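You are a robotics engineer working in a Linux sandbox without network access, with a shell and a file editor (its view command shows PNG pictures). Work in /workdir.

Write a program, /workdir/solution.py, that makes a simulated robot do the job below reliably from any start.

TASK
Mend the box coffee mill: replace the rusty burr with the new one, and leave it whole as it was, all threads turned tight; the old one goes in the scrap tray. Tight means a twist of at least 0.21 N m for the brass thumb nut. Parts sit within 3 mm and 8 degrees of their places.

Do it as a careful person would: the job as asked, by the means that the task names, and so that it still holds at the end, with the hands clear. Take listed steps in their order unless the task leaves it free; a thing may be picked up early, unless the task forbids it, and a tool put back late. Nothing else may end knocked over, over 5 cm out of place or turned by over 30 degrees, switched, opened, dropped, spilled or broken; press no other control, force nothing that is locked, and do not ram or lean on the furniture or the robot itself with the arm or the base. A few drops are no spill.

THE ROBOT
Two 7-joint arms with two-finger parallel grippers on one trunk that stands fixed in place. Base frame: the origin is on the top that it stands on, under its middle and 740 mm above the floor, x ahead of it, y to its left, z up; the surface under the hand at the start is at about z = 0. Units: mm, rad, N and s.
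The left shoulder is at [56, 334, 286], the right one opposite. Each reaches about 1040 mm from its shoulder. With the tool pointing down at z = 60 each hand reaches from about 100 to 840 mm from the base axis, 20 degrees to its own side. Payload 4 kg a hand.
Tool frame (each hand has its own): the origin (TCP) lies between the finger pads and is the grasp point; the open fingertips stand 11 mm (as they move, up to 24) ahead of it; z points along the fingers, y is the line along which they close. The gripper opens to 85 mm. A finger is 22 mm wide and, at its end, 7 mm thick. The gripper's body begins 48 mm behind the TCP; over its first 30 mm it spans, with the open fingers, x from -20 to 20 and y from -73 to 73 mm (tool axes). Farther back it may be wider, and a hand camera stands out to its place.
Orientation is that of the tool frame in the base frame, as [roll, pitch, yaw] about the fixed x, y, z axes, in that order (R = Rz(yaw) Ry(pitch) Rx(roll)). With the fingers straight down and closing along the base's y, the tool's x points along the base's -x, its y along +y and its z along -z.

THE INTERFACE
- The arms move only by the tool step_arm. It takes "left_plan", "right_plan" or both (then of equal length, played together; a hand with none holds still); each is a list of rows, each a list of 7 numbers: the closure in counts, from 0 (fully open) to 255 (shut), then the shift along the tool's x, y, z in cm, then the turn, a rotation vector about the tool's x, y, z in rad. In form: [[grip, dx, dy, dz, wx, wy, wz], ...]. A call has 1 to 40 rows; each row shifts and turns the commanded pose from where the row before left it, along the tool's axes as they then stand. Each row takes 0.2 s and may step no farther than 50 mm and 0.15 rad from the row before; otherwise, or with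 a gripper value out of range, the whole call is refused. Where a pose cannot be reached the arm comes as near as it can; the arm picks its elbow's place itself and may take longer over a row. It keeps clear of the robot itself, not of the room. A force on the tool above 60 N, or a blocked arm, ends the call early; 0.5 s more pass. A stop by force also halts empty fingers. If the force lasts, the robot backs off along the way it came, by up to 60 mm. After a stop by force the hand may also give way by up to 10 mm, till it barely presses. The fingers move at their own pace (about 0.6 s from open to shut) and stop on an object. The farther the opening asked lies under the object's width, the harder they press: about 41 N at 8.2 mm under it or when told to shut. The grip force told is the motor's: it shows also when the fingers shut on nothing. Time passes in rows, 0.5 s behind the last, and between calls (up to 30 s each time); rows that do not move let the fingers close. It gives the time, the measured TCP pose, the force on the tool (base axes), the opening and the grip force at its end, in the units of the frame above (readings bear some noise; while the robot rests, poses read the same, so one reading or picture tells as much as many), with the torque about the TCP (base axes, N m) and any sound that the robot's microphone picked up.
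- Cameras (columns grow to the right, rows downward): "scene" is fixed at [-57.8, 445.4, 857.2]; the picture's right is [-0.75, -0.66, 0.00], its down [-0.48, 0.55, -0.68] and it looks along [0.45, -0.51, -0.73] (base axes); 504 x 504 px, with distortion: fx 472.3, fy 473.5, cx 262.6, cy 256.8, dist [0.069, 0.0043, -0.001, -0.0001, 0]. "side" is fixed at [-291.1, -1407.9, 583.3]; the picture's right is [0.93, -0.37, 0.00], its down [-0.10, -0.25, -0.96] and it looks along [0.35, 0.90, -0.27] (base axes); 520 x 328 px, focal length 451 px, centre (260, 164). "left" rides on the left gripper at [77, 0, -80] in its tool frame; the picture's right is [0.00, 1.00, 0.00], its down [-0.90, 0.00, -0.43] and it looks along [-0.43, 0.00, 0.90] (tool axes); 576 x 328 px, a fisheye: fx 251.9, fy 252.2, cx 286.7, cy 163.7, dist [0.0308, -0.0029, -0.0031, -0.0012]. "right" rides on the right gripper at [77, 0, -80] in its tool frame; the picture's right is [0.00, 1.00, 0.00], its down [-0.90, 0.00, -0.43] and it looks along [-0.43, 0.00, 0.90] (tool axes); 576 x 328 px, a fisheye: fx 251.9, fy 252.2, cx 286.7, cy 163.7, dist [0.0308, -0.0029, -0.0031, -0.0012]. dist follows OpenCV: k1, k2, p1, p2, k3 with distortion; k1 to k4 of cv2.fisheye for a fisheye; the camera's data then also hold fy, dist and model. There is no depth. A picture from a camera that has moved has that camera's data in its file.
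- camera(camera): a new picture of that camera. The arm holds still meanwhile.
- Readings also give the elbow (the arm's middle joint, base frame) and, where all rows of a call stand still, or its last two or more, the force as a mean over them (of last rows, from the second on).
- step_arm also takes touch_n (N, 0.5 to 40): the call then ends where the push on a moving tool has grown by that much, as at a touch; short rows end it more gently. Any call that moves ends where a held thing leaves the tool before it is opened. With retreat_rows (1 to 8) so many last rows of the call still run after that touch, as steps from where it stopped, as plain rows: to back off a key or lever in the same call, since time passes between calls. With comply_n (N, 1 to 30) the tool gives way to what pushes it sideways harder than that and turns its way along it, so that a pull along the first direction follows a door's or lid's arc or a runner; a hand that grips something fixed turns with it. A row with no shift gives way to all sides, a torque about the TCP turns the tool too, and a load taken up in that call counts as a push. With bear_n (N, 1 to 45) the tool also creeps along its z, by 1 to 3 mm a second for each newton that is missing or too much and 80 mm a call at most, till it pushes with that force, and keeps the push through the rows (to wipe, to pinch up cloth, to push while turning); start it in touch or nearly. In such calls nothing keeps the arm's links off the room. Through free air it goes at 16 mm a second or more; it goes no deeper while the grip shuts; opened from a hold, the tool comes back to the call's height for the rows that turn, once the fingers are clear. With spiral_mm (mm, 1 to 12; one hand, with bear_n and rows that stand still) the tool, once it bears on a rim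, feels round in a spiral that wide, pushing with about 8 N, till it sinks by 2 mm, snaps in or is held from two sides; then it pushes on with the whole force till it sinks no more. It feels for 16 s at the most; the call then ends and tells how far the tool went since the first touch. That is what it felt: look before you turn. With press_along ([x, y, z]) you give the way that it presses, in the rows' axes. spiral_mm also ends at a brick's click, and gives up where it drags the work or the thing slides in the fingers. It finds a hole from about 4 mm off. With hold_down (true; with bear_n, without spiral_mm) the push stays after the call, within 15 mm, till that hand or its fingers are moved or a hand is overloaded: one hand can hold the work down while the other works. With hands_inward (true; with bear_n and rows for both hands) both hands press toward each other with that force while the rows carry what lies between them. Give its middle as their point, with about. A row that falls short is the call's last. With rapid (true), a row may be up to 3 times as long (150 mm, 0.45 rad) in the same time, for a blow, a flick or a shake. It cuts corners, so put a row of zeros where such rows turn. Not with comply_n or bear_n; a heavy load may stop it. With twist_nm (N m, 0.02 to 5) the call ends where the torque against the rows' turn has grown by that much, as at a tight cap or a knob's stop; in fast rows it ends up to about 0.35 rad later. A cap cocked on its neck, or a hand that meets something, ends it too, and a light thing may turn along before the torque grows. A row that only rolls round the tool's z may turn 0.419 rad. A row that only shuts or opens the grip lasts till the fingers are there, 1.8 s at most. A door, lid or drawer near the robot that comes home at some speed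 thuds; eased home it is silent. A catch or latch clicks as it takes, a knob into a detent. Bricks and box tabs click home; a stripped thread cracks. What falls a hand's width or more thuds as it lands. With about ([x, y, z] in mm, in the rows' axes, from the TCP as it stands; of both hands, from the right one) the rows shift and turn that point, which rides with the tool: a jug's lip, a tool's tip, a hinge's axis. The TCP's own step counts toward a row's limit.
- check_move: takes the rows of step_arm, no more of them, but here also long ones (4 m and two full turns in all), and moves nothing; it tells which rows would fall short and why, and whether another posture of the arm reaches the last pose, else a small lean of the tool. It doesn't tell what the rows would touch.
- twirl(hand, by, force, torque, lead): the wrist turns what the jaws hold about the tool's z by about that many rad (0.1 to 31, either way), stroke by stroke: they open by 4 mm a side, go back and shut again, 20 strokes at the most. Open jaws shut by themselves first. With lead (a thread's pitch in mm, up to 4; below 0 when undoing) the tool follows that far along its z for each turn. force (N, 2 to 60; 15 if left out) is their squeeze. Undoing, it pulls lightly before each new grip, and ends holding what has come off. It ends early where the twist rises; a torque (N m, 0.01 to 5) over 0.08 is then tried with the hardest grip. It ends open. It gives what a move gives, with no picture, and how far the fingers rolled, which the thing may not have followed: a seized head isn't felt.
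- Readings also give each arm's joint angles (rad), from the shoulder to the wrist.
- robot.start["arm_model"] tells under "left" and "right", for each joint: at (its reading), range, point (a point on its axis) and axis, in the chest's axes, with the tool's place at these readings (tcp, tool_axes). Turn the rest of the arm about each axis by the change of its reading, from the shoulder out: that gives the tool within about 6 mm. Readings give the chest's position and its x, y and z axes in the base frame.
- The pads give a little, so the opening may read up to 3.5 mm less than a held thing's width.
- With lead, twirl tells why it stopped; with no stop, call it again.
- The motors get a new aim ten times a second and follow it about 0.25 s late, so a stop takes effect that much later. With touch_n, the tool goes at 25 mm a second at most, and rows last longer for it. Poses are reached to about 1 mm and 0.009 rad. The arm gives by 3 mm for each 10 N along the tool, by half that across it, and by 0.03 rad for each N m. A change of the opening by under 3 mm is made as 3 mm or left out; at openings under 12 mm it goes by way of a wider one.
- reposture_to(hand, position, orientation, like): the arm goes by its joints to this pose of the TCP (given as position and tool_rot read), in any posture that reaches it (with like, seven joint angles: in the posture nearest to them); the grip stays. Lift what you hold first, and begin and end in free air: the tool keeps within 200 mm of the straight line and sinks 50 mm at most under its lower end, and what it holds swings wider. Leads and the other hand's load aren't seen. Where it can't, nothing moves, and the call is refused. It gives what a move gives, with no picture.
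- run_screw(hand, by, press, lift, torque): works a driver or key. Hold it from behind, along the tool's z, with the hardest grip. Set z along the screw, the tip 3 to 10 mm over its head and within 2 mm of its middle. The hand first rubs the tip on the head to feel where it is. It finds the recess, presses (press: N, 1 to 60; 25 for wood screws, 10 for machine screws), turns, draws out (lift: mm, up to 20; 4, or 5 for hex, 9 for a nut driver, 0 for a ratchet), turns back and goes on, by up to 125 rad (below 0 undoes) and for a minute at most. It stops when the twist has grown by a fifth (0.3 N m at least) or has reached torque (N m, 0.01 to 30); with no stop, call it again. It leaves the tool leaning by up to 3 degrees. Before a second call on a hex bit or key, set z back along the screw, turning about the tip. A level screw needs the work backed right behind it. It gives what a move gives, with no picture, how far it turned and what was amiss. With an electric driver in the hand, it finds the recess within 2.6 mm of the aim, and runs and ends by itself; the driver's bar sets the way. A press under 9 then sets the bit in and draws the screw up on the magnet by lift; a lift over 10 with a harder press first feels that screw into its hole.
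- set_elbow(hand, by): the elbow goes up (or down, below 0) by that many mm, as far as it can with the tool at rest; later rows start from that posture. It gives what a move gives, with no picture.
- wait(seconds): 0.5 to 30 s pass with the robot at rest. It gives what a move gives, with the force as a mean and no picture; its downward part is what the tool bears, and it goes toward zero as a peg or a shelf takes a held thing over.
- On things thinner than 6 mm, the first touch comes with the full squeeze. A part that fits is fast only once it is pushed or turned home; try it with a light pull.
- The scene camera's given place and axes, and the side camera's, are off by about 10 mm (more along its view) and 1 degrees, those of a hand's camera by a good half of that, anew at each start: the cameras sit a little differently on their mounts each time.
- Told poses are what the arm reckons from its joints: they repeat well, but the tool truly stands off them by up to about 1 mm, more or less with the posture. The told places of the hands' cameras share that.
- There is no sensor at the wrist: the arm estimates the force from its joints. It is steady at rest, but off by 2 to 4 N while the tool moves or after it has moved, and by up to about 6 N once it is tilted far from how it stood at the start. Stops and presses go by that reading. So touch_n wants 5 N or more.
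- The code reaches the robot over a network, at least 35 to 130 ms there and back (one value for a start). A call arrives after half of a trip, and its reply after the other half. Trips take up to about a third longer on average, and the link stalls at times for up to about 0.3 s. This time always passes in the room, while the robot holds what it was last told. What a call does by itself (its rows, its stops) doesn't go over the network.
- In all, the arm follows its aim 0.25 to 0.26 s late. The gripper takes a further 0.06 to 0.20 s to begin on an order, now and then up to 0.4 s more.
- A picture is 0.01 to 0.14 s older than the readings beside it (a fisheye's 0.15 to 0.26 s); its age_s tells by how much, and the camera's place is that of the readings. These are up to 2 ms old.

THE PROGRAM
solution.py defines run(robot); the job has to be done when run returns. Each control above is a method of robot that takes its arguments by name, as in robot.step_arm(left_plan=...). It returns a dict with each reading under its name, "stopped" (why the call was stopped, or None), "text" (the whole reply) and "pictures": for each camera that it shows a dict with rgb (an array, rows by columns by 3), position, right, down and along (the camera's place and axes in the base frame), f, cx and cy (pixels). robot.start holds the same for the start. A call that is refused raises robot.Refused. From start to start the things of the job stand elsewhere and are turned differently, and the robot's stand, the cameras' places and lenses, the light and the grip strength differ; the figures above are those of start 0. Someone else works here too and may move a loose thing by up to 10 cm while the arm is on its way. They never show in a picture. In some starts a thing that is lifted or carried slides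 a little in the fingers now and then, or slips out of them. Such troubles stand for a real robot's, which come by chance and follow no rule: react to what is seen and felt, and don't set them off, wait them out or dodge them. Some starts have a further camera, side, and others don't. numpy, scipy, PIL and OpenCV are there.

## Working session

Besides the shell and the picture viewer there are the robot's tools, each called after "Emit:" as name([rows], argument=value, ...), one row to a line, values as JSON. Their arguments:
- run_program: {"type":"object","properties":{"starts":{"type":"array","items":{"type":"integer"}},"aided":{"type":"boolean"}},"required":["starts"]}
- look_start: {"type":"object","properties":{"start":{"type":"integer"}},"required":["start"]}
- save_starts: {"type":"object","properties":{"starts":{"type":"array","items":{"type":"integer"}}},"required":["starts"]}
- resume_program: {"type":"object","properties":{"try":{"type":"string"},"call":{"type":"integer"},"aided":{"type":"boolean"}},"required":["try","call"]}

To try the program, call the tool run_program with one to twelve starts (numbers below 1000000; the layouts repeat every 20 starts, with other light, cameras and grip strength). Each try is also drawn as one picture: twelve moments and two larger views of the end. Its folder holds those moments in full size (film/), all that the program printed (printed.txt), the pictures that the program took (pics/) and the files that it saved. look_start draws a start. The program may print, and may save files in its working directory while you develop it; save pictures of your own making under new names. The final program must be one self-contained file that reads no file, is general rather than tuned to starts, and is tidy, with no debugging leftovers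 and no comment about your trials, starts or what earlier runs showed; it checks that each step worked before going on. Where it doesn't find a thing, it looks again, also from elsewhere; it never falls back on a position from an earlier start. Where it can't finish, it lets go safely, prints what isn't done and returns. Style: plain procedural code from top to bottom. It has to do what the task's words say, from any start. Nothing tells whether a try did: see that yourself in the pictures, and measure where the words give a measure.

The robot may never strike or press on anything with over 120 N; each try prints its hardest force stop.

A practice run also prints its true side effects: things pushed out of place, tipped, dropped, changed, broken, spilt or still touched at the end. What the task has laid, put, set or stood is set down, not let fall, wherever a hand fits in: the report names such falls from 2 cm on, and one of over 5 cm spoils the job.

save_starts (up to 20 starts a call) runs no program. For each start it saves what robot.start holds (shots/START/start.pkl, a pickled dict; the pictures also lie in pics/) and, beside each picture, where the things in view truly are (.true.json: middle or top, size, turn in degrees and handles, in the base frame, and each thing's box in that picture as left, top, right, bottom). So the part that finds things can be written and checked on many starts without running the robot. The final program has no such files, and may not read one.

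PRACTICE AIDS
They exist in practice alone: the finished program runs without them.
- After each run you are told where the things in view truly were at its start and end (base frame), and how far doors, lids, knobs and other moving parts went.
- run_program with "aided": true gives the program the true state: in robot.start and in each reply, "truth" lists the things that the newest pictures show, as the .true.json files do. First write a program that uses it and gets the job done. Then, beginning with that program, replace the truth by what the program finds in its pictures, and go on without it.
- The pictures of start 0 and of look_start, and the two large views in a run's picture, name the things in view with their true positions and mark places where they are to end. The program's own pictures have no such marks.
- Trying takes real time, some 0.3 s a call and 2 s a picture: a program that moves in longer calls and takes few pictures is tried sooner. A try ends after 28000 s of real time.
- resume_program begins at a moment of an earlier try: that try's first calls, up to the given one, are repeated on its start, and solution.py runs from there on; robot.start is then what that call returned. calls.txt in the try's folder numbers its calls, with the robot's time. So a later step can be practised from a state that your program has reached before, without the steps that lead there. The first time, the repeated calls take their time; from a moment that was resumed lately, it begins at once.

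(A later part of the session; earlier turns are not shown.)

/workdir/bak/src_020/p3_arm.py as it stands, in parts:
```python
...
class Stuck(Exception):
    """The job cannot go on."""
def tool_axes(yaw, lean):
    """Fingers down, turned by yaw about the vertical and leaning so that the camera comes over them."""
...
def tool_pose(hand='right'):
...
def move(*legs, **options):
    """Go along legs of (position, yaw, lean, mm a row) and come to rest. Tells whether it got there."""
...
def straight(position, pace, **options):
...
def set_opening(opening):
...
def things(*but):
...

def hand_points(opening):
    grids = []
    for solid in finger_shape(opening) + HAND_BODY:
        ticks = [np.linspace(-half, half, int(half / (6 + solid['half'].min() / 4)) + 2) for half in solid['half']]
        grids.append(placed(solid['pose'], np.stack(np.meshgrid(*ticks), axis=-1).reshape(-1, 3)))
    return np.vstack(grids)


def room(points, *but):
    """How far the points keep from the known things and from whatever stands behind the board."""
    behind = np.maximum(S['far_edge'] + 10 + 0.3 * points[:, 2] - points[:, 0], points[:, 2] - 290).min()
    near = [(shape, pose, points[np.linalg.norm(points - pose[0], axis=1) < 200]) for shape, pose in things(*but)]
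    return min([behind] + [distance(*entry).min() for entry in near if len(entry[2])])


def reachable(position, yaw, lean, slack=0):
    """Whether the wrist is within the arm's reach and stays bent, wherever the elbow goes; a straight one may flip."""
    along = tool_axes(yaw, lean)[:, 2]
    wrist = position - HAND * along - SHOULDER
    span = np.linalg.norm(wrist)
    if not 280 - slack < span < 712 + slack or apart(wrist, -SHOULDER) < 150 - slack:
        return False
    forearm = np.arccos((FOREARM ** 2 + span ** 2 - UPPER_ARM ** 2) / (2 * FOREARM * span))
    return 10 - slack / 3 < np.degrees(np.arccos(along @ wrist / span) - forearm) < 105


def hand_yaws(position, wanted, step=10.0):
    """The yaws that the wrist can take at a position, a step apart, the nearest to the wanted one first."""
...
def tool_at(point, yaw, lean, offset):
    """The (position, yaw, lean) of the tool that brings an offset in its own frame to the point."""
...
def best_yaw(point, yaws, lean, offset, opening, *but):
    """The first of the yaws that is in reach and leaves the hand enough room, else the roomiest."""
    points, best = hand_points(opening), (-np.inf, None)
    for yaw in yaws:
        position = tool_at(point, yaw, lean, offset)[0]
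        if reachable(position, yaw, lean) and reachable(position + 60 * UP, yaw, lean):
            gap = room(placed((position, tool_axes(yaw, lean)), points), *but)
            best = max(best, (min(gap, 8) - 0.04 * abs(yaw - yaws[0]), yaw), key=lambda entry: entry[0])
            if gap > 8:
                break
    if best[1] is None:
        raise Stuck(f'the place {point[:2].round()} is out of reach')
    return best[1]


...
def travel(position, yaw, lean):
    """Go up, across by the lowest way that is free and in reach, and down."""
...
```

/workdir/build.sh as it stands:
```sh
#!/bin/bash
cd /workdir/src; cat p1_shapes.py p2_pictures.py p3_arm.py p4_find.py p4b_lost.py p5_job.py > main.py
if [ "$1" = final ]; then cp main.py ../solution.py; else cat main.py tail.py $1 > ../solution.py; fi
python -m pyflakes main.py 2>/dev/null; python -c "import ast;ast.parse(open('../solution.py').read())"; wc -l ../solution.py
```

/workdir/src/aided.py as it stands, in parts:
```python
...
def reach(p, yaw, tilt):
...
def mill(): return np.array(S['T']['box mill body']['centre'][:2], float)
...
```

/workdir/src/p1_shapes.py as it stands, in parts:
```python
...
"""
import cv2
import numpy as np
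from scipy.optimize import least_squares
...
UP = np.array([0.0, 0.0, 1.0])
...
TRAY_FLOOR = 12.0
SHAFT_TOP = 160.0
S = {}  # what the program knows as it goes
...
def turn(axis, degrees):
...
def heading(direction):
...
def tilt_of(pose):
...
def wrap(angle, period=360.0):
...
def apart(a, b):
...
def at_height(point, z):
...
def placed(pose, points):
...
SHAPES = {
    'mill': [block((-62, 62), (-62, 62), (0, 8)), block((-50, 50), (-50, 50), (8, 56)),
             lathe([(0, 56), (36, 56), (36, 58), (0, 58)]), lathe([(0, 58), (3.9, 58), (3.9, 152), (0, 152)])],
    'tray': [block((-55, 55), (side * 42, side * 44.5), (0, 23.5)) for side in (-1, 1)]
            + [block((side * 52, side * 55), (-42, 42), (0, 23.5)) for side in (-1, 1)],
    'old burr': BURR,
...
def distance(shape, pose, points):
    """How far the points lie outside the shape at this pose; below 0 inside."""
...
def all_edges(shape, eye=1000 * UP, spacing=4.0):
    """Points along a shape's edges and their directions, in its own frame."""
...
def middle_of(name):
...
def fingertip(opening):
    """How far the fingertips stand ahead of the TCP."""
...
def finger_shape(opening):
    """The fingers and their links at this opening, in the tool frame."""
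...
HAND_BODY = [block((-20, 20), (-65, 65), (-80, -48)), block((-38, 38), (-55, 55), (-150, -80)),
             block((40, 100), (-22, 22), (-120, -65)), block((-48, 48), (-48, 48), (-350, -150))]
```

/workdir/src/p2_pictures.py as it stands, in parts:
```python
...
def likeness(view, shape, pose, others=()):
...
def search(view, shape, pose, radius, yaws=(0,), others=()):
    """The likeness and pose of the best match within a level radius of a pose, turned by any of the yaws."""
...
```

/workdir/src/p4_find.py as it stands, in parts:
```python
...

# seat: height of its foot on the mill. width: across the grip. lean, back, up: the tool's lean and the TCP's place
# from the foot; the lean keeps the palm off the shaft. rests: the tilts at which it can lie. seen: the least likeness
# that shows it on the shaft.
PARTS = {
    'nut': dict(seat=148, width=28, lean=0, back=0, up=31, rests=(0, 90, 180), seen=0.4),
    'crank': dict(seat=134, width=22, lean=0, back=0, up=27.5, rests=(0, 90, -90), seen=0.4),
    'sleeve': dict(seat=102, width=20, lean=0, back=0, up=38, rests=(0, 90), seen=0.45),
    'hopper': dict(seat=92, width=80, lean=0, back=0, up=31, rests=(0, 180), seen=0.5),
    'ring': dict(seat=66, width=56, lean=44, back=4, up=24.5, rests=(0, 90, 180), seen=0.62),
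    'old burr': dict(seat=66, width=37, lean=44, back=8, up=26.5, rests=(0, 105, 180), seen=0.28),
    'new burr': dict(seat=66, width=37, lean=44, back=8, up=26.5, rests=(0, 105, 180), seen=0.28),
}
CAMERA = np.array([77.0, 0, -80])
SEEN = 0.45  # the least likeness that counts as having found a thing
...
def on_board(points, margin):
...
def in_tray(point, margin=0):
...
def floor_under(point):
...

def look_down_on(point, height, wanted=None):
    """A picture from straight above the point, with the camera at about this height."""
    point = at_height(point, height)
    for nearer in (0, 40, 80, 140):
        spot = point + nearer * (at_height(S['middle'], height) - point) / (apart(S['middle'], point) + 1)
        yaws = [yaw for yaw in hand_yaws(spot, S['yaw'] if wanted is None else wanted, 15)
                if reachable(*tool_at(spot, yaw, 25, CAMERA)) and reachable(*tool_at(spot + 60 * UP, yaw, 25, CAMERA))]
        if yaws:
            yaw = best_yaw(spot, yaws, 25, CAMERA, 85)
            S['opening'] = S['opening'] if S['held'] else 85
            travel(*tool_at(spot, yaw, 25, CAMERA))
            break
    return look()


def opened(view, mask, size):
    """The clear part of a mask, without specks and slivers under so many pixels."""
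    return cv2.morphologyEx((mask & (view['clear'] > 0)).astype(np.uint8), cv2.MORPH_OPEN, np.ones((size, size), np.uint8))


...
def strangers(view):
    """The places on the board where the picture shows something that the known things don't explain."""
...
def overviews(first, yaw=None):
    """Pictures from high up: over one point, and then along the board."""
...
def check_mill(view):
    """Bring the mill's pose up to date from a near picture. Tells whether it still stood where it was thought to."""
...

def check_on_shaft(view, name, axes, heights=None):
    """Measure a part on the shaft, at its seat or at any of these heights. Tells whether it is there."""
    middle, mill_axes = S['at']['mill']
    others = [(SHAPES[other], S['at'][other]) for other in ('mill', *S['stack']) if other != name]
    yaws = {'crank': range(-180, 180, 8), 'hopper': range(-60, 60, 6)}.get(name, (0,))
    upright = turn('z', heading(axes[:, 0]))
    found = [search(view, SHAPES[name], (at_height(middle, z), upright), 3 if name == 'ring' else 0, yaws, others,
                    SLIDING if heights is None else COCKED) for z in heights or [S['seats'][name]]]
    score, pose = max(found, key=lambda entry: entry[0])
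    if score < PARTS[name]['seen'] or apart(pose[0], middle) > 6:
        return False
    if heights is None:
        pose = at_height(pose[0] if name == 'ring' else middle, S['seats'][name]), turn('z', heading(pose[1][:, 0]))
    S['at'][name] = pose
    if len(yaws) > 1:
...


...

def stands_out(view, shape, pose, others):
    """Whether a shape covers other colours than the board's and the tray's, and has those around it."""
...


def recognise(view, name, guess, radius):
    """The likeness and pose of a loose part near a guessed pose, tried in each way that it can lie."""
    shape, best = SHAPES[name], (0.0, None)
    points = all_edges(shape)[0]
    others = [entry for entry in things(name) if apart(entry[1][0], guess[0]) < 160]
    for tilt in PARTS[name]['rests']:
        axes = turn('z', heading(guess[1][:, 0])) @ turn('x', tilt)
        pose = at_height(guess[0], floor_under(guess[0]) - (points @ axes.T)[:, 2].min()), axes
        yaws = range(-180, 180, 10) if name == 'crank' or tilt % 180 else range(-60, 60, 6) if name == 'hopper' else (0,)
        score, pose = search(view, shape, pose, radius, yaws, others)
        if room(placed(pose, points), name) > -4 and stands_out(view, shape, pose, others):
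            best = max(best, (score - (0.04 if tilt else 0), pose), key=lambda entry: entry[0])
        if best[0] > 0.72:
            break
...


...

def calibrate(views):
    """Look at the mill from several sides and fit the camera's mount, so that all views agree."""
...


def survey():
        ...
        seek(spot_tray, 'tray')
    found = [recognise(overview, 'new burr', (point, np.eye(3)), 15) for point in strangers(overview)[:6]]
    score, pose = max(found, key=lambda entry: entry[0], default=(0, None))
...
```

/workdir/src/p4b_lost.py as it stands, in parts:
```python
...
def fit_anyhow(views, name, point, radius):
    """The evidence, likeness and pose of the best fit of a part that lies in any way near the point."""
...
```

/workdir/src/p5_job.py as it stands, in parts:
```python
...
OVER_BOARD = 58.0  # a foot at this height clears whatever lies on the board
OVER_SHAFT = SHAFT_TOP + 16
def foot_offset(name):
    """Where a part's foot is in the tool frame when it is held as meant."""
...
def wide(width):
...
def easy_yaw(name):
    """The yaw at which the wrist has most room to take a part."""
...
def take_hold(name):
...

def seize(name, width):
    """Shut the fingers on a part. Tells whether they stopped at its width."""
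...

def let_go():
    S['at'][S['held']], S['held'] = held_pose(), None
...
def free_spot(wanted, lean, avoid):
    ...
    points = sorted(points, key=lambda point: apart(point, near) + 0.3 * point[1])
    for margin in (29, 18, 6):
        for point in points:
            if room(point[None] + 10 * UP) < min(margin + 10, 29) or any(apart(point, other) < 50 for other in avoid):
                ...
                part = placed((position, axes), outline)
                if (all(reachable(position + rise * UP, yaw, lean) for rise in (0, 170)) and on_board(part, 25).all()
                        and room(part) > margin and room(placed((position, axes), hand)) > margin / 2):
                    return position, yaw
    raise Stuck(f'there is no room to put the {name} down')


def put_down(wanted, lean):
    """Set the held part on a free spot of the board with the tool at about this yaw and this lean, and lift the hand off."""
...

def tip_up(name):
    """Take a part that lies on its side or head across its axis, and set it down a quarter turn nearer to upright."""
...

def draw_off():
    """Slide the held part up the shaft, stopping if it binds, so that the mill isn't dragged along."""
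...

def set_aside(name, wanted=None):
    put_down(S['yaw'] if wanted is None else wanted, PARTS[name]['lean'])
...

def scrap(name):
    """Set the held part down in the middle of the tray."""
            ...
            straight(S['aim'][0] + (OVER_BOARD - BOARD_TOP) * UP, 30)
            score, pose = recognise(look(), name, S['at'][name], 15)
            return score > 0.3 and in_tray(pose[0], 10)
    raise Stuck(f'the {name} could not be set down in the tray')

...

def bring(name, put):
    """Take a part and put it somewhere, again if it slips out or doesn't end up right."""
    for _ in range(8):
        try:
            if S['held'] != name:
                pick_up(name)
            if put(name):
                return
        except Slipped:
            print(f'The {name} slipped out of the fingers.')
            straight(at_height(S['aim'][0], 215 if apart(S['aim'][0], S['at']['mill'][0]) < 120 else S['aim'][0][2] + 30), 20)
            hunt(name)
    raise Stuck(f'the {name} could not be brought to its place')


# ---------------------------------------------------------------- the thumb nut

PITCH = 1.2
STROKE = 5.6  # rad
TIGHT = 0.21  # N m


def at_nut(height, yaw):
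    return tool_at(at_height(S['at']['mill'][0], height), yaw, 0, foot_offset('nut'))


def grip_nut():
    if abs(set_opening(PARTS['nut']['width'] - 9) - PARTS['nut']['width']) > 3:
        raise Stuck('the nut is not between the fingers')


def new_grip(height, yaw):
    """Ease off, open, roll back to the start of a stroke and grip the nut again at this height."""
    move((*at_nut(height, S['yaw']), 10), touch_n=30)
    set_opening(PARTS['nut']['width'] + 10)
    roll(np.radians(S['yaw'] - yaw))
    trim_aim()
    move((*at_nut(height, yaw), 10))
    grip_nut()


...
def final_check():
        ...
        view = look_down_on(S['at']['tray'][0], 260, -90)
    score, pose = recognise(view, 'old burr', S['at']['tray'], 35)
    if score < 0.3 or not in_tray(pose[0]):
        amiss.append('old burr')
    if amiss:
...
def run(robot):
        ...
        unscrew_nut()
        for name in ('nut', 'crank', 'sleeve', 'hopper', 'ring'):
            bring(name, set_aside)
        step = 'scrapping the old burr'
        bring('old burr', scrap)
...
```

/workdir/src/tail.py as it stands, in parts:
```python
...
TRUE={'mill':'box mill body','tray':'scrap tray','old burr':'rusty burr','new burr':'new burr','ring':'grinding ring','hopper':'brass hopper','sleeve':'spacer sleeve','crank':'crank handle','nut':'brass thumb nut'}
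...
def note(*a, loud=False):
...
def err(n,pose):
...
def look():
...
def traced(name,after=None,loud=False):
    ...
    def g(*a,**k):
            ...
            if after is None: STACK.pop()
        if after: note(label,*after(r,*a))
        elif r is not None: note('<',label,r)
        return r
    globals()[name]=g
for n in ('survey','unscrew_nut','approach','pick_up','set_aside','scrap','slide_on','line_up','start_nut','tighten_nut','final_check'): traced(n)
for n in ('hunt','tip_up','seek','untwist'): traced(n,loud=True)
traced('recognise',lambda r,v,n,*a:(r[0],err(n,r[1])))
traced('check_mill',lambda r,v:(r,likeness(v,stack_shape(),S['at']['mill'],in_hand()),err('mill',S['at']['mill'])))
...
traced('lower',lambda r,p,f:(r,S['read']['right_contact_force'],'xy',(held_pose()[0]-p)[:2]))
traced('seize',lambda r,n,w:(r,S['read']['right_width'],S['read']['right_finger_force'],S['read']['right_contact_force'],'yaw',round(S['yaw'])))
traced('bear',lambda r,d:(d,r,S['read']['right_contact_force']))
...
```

```bash
cd /workdir && python - <<'E'
def sub(f,a,b):
    s=open(f).read(); assert s.count(a)==1,(f,a,s.count(a)); open(f,'w').write(s.replace(a,b))
def cut(f,a,b,new):
    s=open(f).read(); i=s.index(a); j=s.index(b,i) if b else len(s); open(f,'w').write(s[:i]+new+s[j:])

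p='src/p3_arm.py'
cut(p,"def hand_points(","def room(",'''def hand_points(opening):
    """Points on the hand at this opening, in the tool frame."""
    points = [all_edges(finger_shape(opening), spacing=4)[0]]
    for solid in HAND_BODY:
        ticks = [np.linspace(-half, half, int(half / (6 + solid['half'].min() / 4)) + 2) for half in solid['half']]
        points.append(placed(solid['pose'], np.stack(np.meshgrid(*ticks), axis=-1).reshape(-1, 3)))
    return np.vstack(points)


''')
sub(p,'''def reachable(''','''def room_above(points, *but, least=0.0):
    """The room that the points have on their way straight up, or the first gap found under the least."""
    gap = np.inf
    for rise in (0, 10, 25, 50, 80, 120, 160):
        gap = min(gap, room(points + rise * UP, *but))
        if gap < least:
            break
    return gap


def reachable(''')
sub(p,"gap = room(placed((position, tool_axes(yaw, lean)), points), *but)","gap = room_above(placed((position, tool_axes(yaw, lean)), points), *but)")

p='src/p4_find.py'
cut(p,"# seat: height of its foot","CAMERA =",'''# seat: height of its foot on the mill. width: across the grip. lean, back, up: the tool's lean and the TCP's place
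# from the foot; the lean keeps the palm off the shaft. seen: the least likeness that shows it on the shaft.
PARTS = {
    'old burr': dict(seat=66, width=37, lean=44, back=8, up=26.5, seen=0.28),
    'new burr': dict(seat=66, width=37, lean=44, back=8, up=26.5, seen=0.28),
    'ring': dict(seat=66, width=56, lean=44, back=4, up=24.5, seen=0.62),
    'hopper': dict(seat=92, width=80, lean=0, back=0, up=31, seen=0.5),
    'sleeve': dict(seat=102, width=20, lean=0, back=0, up=38, seen=0.45),
    'crank': dict(seat=134, width=22, lean=0, back=0, up=27.5, seen=0.4),
    'nut': dict(seat=148, width=28, lean=0, back=0, up=31, seen=0.4),
}
''')
cut(p,"def look_down_on(","def opened(",'''def look_down_on(point, height, wanted=None):
    """A picture from straight above the point, or from as near to that as the arm gets, at about this height."""
    point = at_height(point, height)
    S['opening'] = S['opening'] if S['held'] else 85
    for nearer in (0, 40, 80, 140):
        spot = point + nearer * (at_height(S['middle'], height) - point) / (apart(S['middle'], point) + 1)
        try:
            yaw = best_yaw(spot, hand_yaws(spot, S['yaw'] if wanted is None else wanted, 15), 25, CAMERA, 85)
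            travel(*tool_at(spot, yaw, 25, CAMERA))
            break
        except Stuck:
            continue
    return look()


''')
cut(p,"def check_on_shaft(","def stands_out(",'''def spins(name):
    """The turns about its axis at which a part looks different."""
    return {'crank': range(-180, 180, 8), 'hopper': range(-60, 60, 6)}.get(name, (0,))


def check_on_shaft(view, name, axes):
    """Measure a part at its seat on the shaft. Tells whether it is there."""
    (middle, mill_axes), seat = S['at']['mill'], S['seats'][name]
    others = [(SHAPES[other], S['at'][other]) for other in ('mill', *S['stack']) if other != name]
    guess = at_height(middle, seat), turn('z', heading(axes[:, 0]))
    score, (foot, axes) = search(view, SHAPES[name], guess, 3 if name == 'ring' else 0, spins(name), others)
    if score < PARTS[name]['seen'] or apart(foot, middle) > 6:
        return False
    S['at'][name] = at_height(foot if name == 'ring' else middle, seat), turn('z', heading(axes[:, 0]))
    if len(spins(name)) > 1:
        S['headings'].setdefault(name, heading(axes[:, 0]) - heading(mill_axes[:, 0]))
    return True


''')
cut(p,"def recognise(","def calibrate(",'''def recognise(view, name, guess, radius):
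    """Measure a part that stands on the board or in the tray near a guessed pose. Tells whether it is there."""
    shape, (foot, axes) = SHAPES[name], guess
    others = [entry for entry in things(name) if apart(entry[1][0], foot) < 160]
    guess = at_height(foot, floor_under(foot)), turn('z', heading(axes[:, 0]))
    score, pose = search(view, shape, guess, radius, spins(name), others)
    if score < SEEN or room(placed(pose, all_edges(shape)[0]), name) < -4 or not stands_out(view, shape, pose, others):
        return False
    S['at'][name] = at_height(pose[0], floor_under(pose[0])), turn('z', heading(pose[1][:, 0]))
    return True


''')
cut(p,"    found = [recognise(overview",None,'''    if not any(recognise(overview, 'new burr', (point, np.eye(3)), 15) for point in strangers(overview)[:6]):
        hunt('new burr')
''')

p='src/p4b_lost.py'
open(p,'a').write('''

def look_round(point):
    """Near pictures of a place from three sides, or from those that the arm can reach."""
    position, views = at_height(point, 225 if apart(point, S['at']['mill'][0]) < 200 else 130), []
    S['opening'] = 85
    for wanted in (-20, -130, -240):
        try:
            travel(position, best_yaw(position, hand_yaws(position, wanted), 0, np.zeros(3), 85), 0)
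        except Stuck:
            continue
        views.append(look())
    return views


def suspects(last):
    """The places where a lost part may lie: what is strange on the board, and the things that could hold or hide it."""
    holders = [S['at'][name][0] for name in ('mill', 'hopper', 'tray') if name in S['at']] + [last]
    for overview in overviews(last):
        yield from sorted(strangers(overview), key=lambda point: apart(point, last))[:4]
        yield from sorted(holders, key=lambda point: apart(point, last))


def hunt(name):
    """Find a part that isn't where it was thought to be: at its seat on the shaft, or lying anywhere in any way."""
    last, axes = S['at'].pop(name, (S['middle'], np.eye(3)))
    if name in S['stack']:
        S['stack'].remove(name)
    if apart(last, S['at']['mill'][0]) < 25:
        S['opening'] = 85
        travel(at_height(S['at']['mill'][0], 215), -90, 0)
        view = look()
        if check_mill(view) and check_on_shaft(view, name, axes):
            S['stack'].append(name)
            return
    tried = []
    for point in suspects(last):
        if all(apart(point, other) > 20 for other in tried):
            tried.append(point)
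            views = look_round(point)
            _, score, pose = fit_anyhow(views, name, point, 55) if views else (0, 0, None)
            if score > SEEN:
                S['at'][name] = pose
                return
    raise Stuck(f'the {name} is not to be seen')
''')

p='src/p5_job.py'
cut(p,"def seize(","def let_go(",'''def seize(name, width, doubt=3):
    """Shut the fingers on a part. Tells whether they stopped at its width; if not, they open again."""
    opening = S['opening']
    if abs(set_opening(width - doubt - 6) - width) > doubt:
        set_opening(opening)
        return False
    take_hold(name)
    return True


''')
sub(p,"""                if (all(reachable(position + rise * UP, yaw, lean) for rise in (0, 170)) and on_board(part, 25).all()
                        and room(part) > margin and room(placed((position, axes), hand)) > margin / 2):
""","""                if (all(reachable(position + rise * UP, yaw, lean) for rise in (0, 170)) and on_board(part, 25).all()
                        and all(np.linalg.norm(part - foot, axis=1).min() > 2.7 * margin for foot in bulky)
                        and room_above(part, least=margin) > margin
                        and room_above(placed((position, axes), hand), least=margin / 2) > margin / 2):
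""")
sub(p,"""    for margin in (29, 18, 6):
""","""    bulky = [pose[0] for other, pose in S['at'].items() if other in ('new burr', 'ring')]  # the hand leans to take them
    for margin in (29, 18, 6):
""")
cut(p,"def tip_up(","def draw_off(",'''def usual_yaw(name, barred=()):
    """The yaw at which to take an upright part; the crank is taken along its arm."""
    part, (foot, axes) = PARTS[name], S['at'][name]
    if name == 'crank':
        spin = heading(S['at']['mill'][1][:, 0]) + S['headings'][name] - heading(axes[:, 0])
        yaws = sorted(hand_yaws(foot, heading(axes[:, 0]), 180), key=lambda yaw: abs(wrap(yaw + spin + 110)))
    else:
        yaws = hand_yaws(foot, easy_yaw(name))
    yaws = [yaw for yaw in yaws if all(abs(yaw - other) > 15 for other in barred)] or yaws
    return best_yaw(foot, yaws, part['lean'], foot_offset(name), wide(part['width']), name)


def stands_free(name):
    """Whether a loose part stands upright on the floor, in reach and with room for the usual grip."""
    part, pose = PARTS[name], S['at'][name]
    if tilt_of(pose) > 14 or pose[0][2] > floor_under(pose[0]) + 4.5:
        return False
    try:
        position, yaw, lean = tool_at(pose[0], usual_yaw(name), part['lean'], foot_offset(name))
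    except Stuck:
        return False
    return room_above(placed((position, tool_axes(yaw, lean)), hand_points(wide(part['width']))), name) > 2


def approach(name, barred):
    """Hover over a part, ready to take it, and look. Tells whether it stands just below the hand."""
    part, (foot, axes) = PARTS[name], S['at'][name]
    if name not in S['stack'] and not stands_free(name):
        recover(name)
        return False
    height = max(OVER_SHAFT - 10, foot[2] + 30) if name in S['stack'] else OVER_BOARD
    S['opening'] = wide(part['width'])
    travel(*tool_at(at_height(foot, height), usual_yaw(name, barred), part['lean'], foot_offset(name)))
    view = look()
    if name in S['stack'] and not check_mill(view):
        return False
    if not (check_on_shaft(view, name, axes) if name in S['stack'] else recognise(view, name, (foot, axes), 25)):
        recover(name)
        return False
    swing = wrap(heading(S['at'][name][1][:, 0]) - heading(axes[:, 0])) if name == 'crank' else 0
    return apart(S['at'][name][0], foot) < 8 and abs(swing) < 10


def descend(position):
    """Lower the open hand gently. Tells whether it got there."""
    for _ in range(3):
        if straight(position, 5, touch_n=10) or tool_pose()[0][2] < position[2] + 2:
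            break
    return tool_pose()[0][2] < position[2] + 3


def pick_up(name):
    """Take a part from the shaft or the board and lift it clear."""
    part, barred = PARTS[name], []
    for _ in range(12):
        if not approach(name, barred):
            continue
        (foot, axes), hover, on_shaft = S['at'][name], S['aim'][0], name in S['stack']
        yaw = S['yaw'] + (wrap(heading(axes[:, 0]) - S['yaw'], 180) if name == 'crank' else 0)
        position = tool_at(foot, yaw, part['lean'], foot_offset(name))[0]
        move((at_height(position, hover[2]), yaw, part['lean'], 20))
        if descend(position) and seize(name, part['width']):
            if on_shaft:
                draw_off()
            else:
                straight(at_height(S['aim'][0], hover[2]), 12)
            return
        straight(at_height(S['aim'][0], hover[2]), 20)
        barred.append(yaw)
        if len(barred) % 2 == 0:
            recover(name)
    raise Stuck(f'the {name} could not be taken')


''')
cut(p,"def set_aside(","def scrap(",'''def check_set_down(name):
    if not recognise(look(), name, S['at'][name], 15):
        recover(name)


def set_aside(name, wanted=None):
    put_down(S['yaw'] if wanted is None else wanted, PARTS[name]['lean'])
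    check_set_down(name)
    return name not in S['stack']


''')
sub(p,"""            score, pose = recognise(look(), name, S['at'][name], 15)
            return score > 0.3 and in_tray(pose[0], 10)
""","""            check_set_down(name)
            return is_scrapped(name)
""")
sub(p,'''def scrap(name):''','''def is_scrapped(name):
    middle = placed(S['at'][name], middle_of(name))
    return name == 'old burr' and in_tray(middle, 8) and middle[2] < TRAY_FLOOR + 19


def scrap(name):''')
cut(p,"def bring(","# ---------------------------------------------------------------- the thumb nut",'''def bring(name, put):
    """Take a part and put it somewhere, again if it slips out or doesn't end up right."""
    for attempt in range(8):
        try:
            if S['held'] != name:
                pick_up(name)
            if put(name):
                return
            if attempt % 2 and not S['held']:
                recover(name)
        except Slipped:
            print(f'The {name} slipped out of the fingers.')
            recover(name)
            if is_scrapped(name) or (put is set_aside and name not in S['stack']):
                return
    raise Stuck(f'the {name} could not be brought to its place')


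# ---------------------------------------------------------------- righting a part that has fallen

def holds(name):
    """Ways to hold a part: the point between the pads and their line, in its own frame, and the width there."""
    middle, across_it = middle_of(name), None
    if name == 'crank':
        return [(np.array([0, 0, 8]), across_it, 22), (np.array([63.7, 0, 22]), across_it, 20)]
    if name == 'hopper':
        return [(np.array([0, 0, 31]), across_it, 79)]
    return [(middle, across_it, PARTS[name]['width'] - 1), (middle, UP, 2 * middle[2])]


def righting_lean(name, grasp, hand):
    """The lean at which to set down a part so held, and what speaks against it: the tilt left and the hand in the way."""
    leans = np.arange(-30, 71, 5)
    ups = np.stack([np.sin(np.radians(leans)), 0 * leans, -np.cos(np.radians(leans))])
    upright = grasp[1][:, 2] @ ups
    tilts = np.degrees(np.arccos(np.clip(abs(upright) if name == 'sleeve' else upright, -1, 1)))
    drops = (placed(grasp, S['outline']) @ ups).min(axis=0) - (hand @ ups).min(axis=0)
    faults = tilts + 0.05 * abs(leans) + 8 * np.maximum(drops - 2, 0)
    return leans[faults.argmin()], faults.min()


def rescue_grips(name):
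    """The grips on a part however it lies, as (fault, position, yaw, lean, width, lean to set it down), the best first."""
    foot, axes = S['at'][name]
    grips, S['outline'] = [], all_edges(SHAPES[name])[0]
    for point, endwise, width in holds(name):
        point, hand = foot + axes @ point, hand_points(width)
        for yaw in hand_yaws(point, -90):
            slant = np.degrees(np.arcsin(min(abs(tool_axes(yaw, 0)[:, 1] @ axes[:, 2]), 1)))
            slant = slant if endwise is None else 90 - slant
            for lean, aside, depth in product((-25, -10, 5, 25, 45, 60), (0, -6, 6), (11, 7, 3)) if slant < 21 else ():
                position, tool = tool_at(point, yaw, lean, [aside, 0, fingertip(width) - depth])[0], tool_axes(yaw, lean)
                if (hand @ tool[2]).min() + position[2] > floor_under(point) + 1.5:
                    righted, fault = righting_lean(name, (tool.T @ (foot - position), tool.T @ axes), hand)
                    fault += slant + abs(aside) + 1.5 * (11 - depth) + 0.1 * abs(lean) + 0.02 * abs(yaw + 90)
                    grips.append((fault, position, yaw, lean, width, righted))
    return sorted(grips, key=lambda grip: grip[0])


def choose_grip(name, least):
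    """The best of these grips that is in reach and leaves the hand at least so much room, or None."""
    hands, best = {}, (np.inf, None)
    for fault, position, yaw, lean, width, righted in rescue_grips(name):
        if fault > best[0]:
            break
        if reachable(position, yaw, lean) and reachable(position + 60 * UP, yaw, lean):
            for opening in (min(width + 14, 85), min(width + 7, 85)):
                if opening not in hands:
                    hands[opening] = hand_points(opening)
                hand = placed((position, tool_axes(yaw, lean)), hands[opening])
                gap = room_above(hand, name, least=least)
                if gap > least and distance(SHAPES[name], S['at'][name], hand).min() > 0:
                    fault_here = fault + 8 * max(4 - gap, 0) + 5 * (opening < width + 8)
                    best = min(best, (fault_here, (position, yaw, lean, width, opening, righted)), key=lambda entry: entry[0])
    return best[1]


def rescue(name, least):
    """Take a part however it lies and set it on a free spot, upright or nearer to it. Tells whether it found a grip."""
    pose = S['at'][name]
    on_shaft = apart(pose[0], S['at']['mill'][0]) < 6 and tilt_of(pose) < 30 and pose[0][2] < SHAFT_TOP
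    covered_over = not on_shaft and room_above(placed(pose, all_edges(SHAPES[name])[0]) + 10 * UP, name) < least - 3
    grip = None if covered_over else choose_grip(name, least)
    if grip is None:
        return False
    position, yaw, lean, width, S['opening'], righted = grip
    travel(position + 50 * UP, yaw, lean)
    if descend(position) and seize(name, width, 6):
        if on_shaft:
            bore = pose[0] + 7 * pose[1][:, 2]
            move((*tool_at(bore, yaw, righted, tool_axes(yaw, lean).T @ (bore - position)), 5), touch_n=15)
            draw_off()
        else:
            straight(position + 50 * UP, 5, touch_n=20)
        put_down(yaw, righted)
    return True


def recover(name):
    """Find a part that has gone astray and stand it up on the board, taking off and putting back what is in the way."""
    stack = [part for part in S['stack'] if part != name]
    for _ in range(10):
        straight(at_height(S['aim'][0], max(S['aim'][0][2], 215 if apart(S['aim'][0], S['at']['mill'][0]) < 120 else 90)), 20)
        hunt(name)
        if name in S['stack'] or is_scrapped(name) or stands_free(name):
            break
        buried = len(S['stack']) > 1 and apart(S['at'][name][0], S['at']['mill'][0]) < 110
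        try:
            if not rescue(name, 1.0 if buried else -3.0):
                if not buried:
                    raise Stuck(f'the hand cannot get at the {name}')
                bring(S['stack'][-1], set_aside)
        except Slipped:
            print(f'The {name} slipped out of the fingers.')
    else:
        raise Stuck(f'the {name} could not be stood up')
    if 'new burr' in stack:
        for part in stack[len(S['stack']):]:
            bring(part, slide_on)


''')
sub(p,"""    score, pose = recognise(view, 'old burr', S['at']['tray'], 35)
    if score < 0.3 or not in_tray(pose[0]):
""","""    if not recognise(view, 'old burr', S['at']['tray'], 35):
        hunt('old burr')
    if not is_scrapped('old burr'):
""")
sub(p,"""        for name in ('nut', 'crank', 'sleeve', 'hopper', 'ring'):
            bring(name, set_aside)
""","""        bring('nut', set_aside)
        while len(S['stack']) > 1:
            bring(S['stack'][-1], set_aside)
""")
sub('src/p1_shapes.py',"import cv2\n","from itertools import product\n\nimport cv2\n")

p='src/tail.py'
sub(p,"for n in ('hunt','tip_up','seek','untwist'): traced(n,loud=True)","for n in ('recover','rescue','seek'): traced(n,loud=True)\nfor n in ('hunt','untwist','look_round','put_down'): traced(n)")
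sub(p,"traced('recognise',lambda r,v,n,*a:(r[0],err(n,r[1])))","""traced('recognise',lambda r,v,n,*a:(r,likeness(v,SHAPES[n],S['at'][n],things(n)) if r else '',err(n,S['at'].get(n))))
traced('fit_anyhow',lambda r,v,n,p,*a:(p,r[0],r[1],placed(r[2],middle_of(n)) if r[2] else '','tilt %.0f h %.0f'%(tilt_of(r[2]),heading(r[2][1][:,2])) if r[2] else '','true',[T.get(TRUE[n],{}).get(k) for k in ('centre','tilt')]))
traced('choose_grip',lambda r,n,l:(l,r))
traced('descend',lambda r,p:(r,tool_pose()[0]-p,S['read']['right_contact_force']))
traced('is_tight',lambda r,t,d:(r,np.round(np.array(t)*100).astype(int).tolist()) if d else ())""")
sub(p,"traced('seize',lambda r,n,w:","traced('seize',lambda r,n,*a:")
sub(p,"if after: note(label,*after(r,*a))","if after:\n            x=after(r,*a)\n            if len(x): note(label,*x,loud=name=='is_tight')")
E
./build.sh
```

```text
1592 ../solution.py
```

```bash
cd /workdir && ls && ls src && wc -l src/*.py solution.py && cat build.sh && ls runs | tail -30
```

```text
bak
build.sh
crops.py
dump.py
e.py
loc.py
loc2.py
mont.py
pics
runs
shots
solution.py
src
start0
t1.py
t2.py
t3.py
t4.py
t5.py
t6.py
t7.py
t8.py
tab.py
tq.py
vlib.py
xlib.py
aided.py
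drops.py
exp_t.py
main.py
p1_shapes.py
p2_pictures.py
p3_arm.py
p4_find.py
p4b_lost.py
p5_job.py
tail.py
   239 src/aided.py
    31 src/drops.py
    28 src/exp_t.py
  1517 src/main.py
   179 src/p1_shapes.py
   182 src/p2_pictures.py
   231 src/p3_arm.py
   223 src/p4_find.py
   120 src/p4b_lost.py
   582 src/p5_job.py
    75 src/tail.py
  1592 solution.py
  4999 total
#!/bin/bash
cd /workdir/src; cat p1_shapes.py p2_pictures.py p3_arm.py p4_find.py p4b_lost.py p5_job.py > main.py
if [ "$1" = final ]; then cp main.py ../solution.py; else cat main.py tail.py $1 > ../solution.py; fi
python -m pyflakes main.py 2>/dev/null; python -c "import ast;ast.parse(open('../solution.py').read())"; wc -l ../solution.py
018_start10
018_start3
018_start4
018_start5
018_start7
018_start8
018_start9
019_start0
019_start1
019_start10
019_start11
019_start13
019_start18
019_start2
019_start6
019_start8
019_start9
020_start1
020_start11
020_start12
020_start14
020_start15
020_start16
020_start17
020_start19
020_start3
020_start5
020_start6
020_start9
021_start12
```

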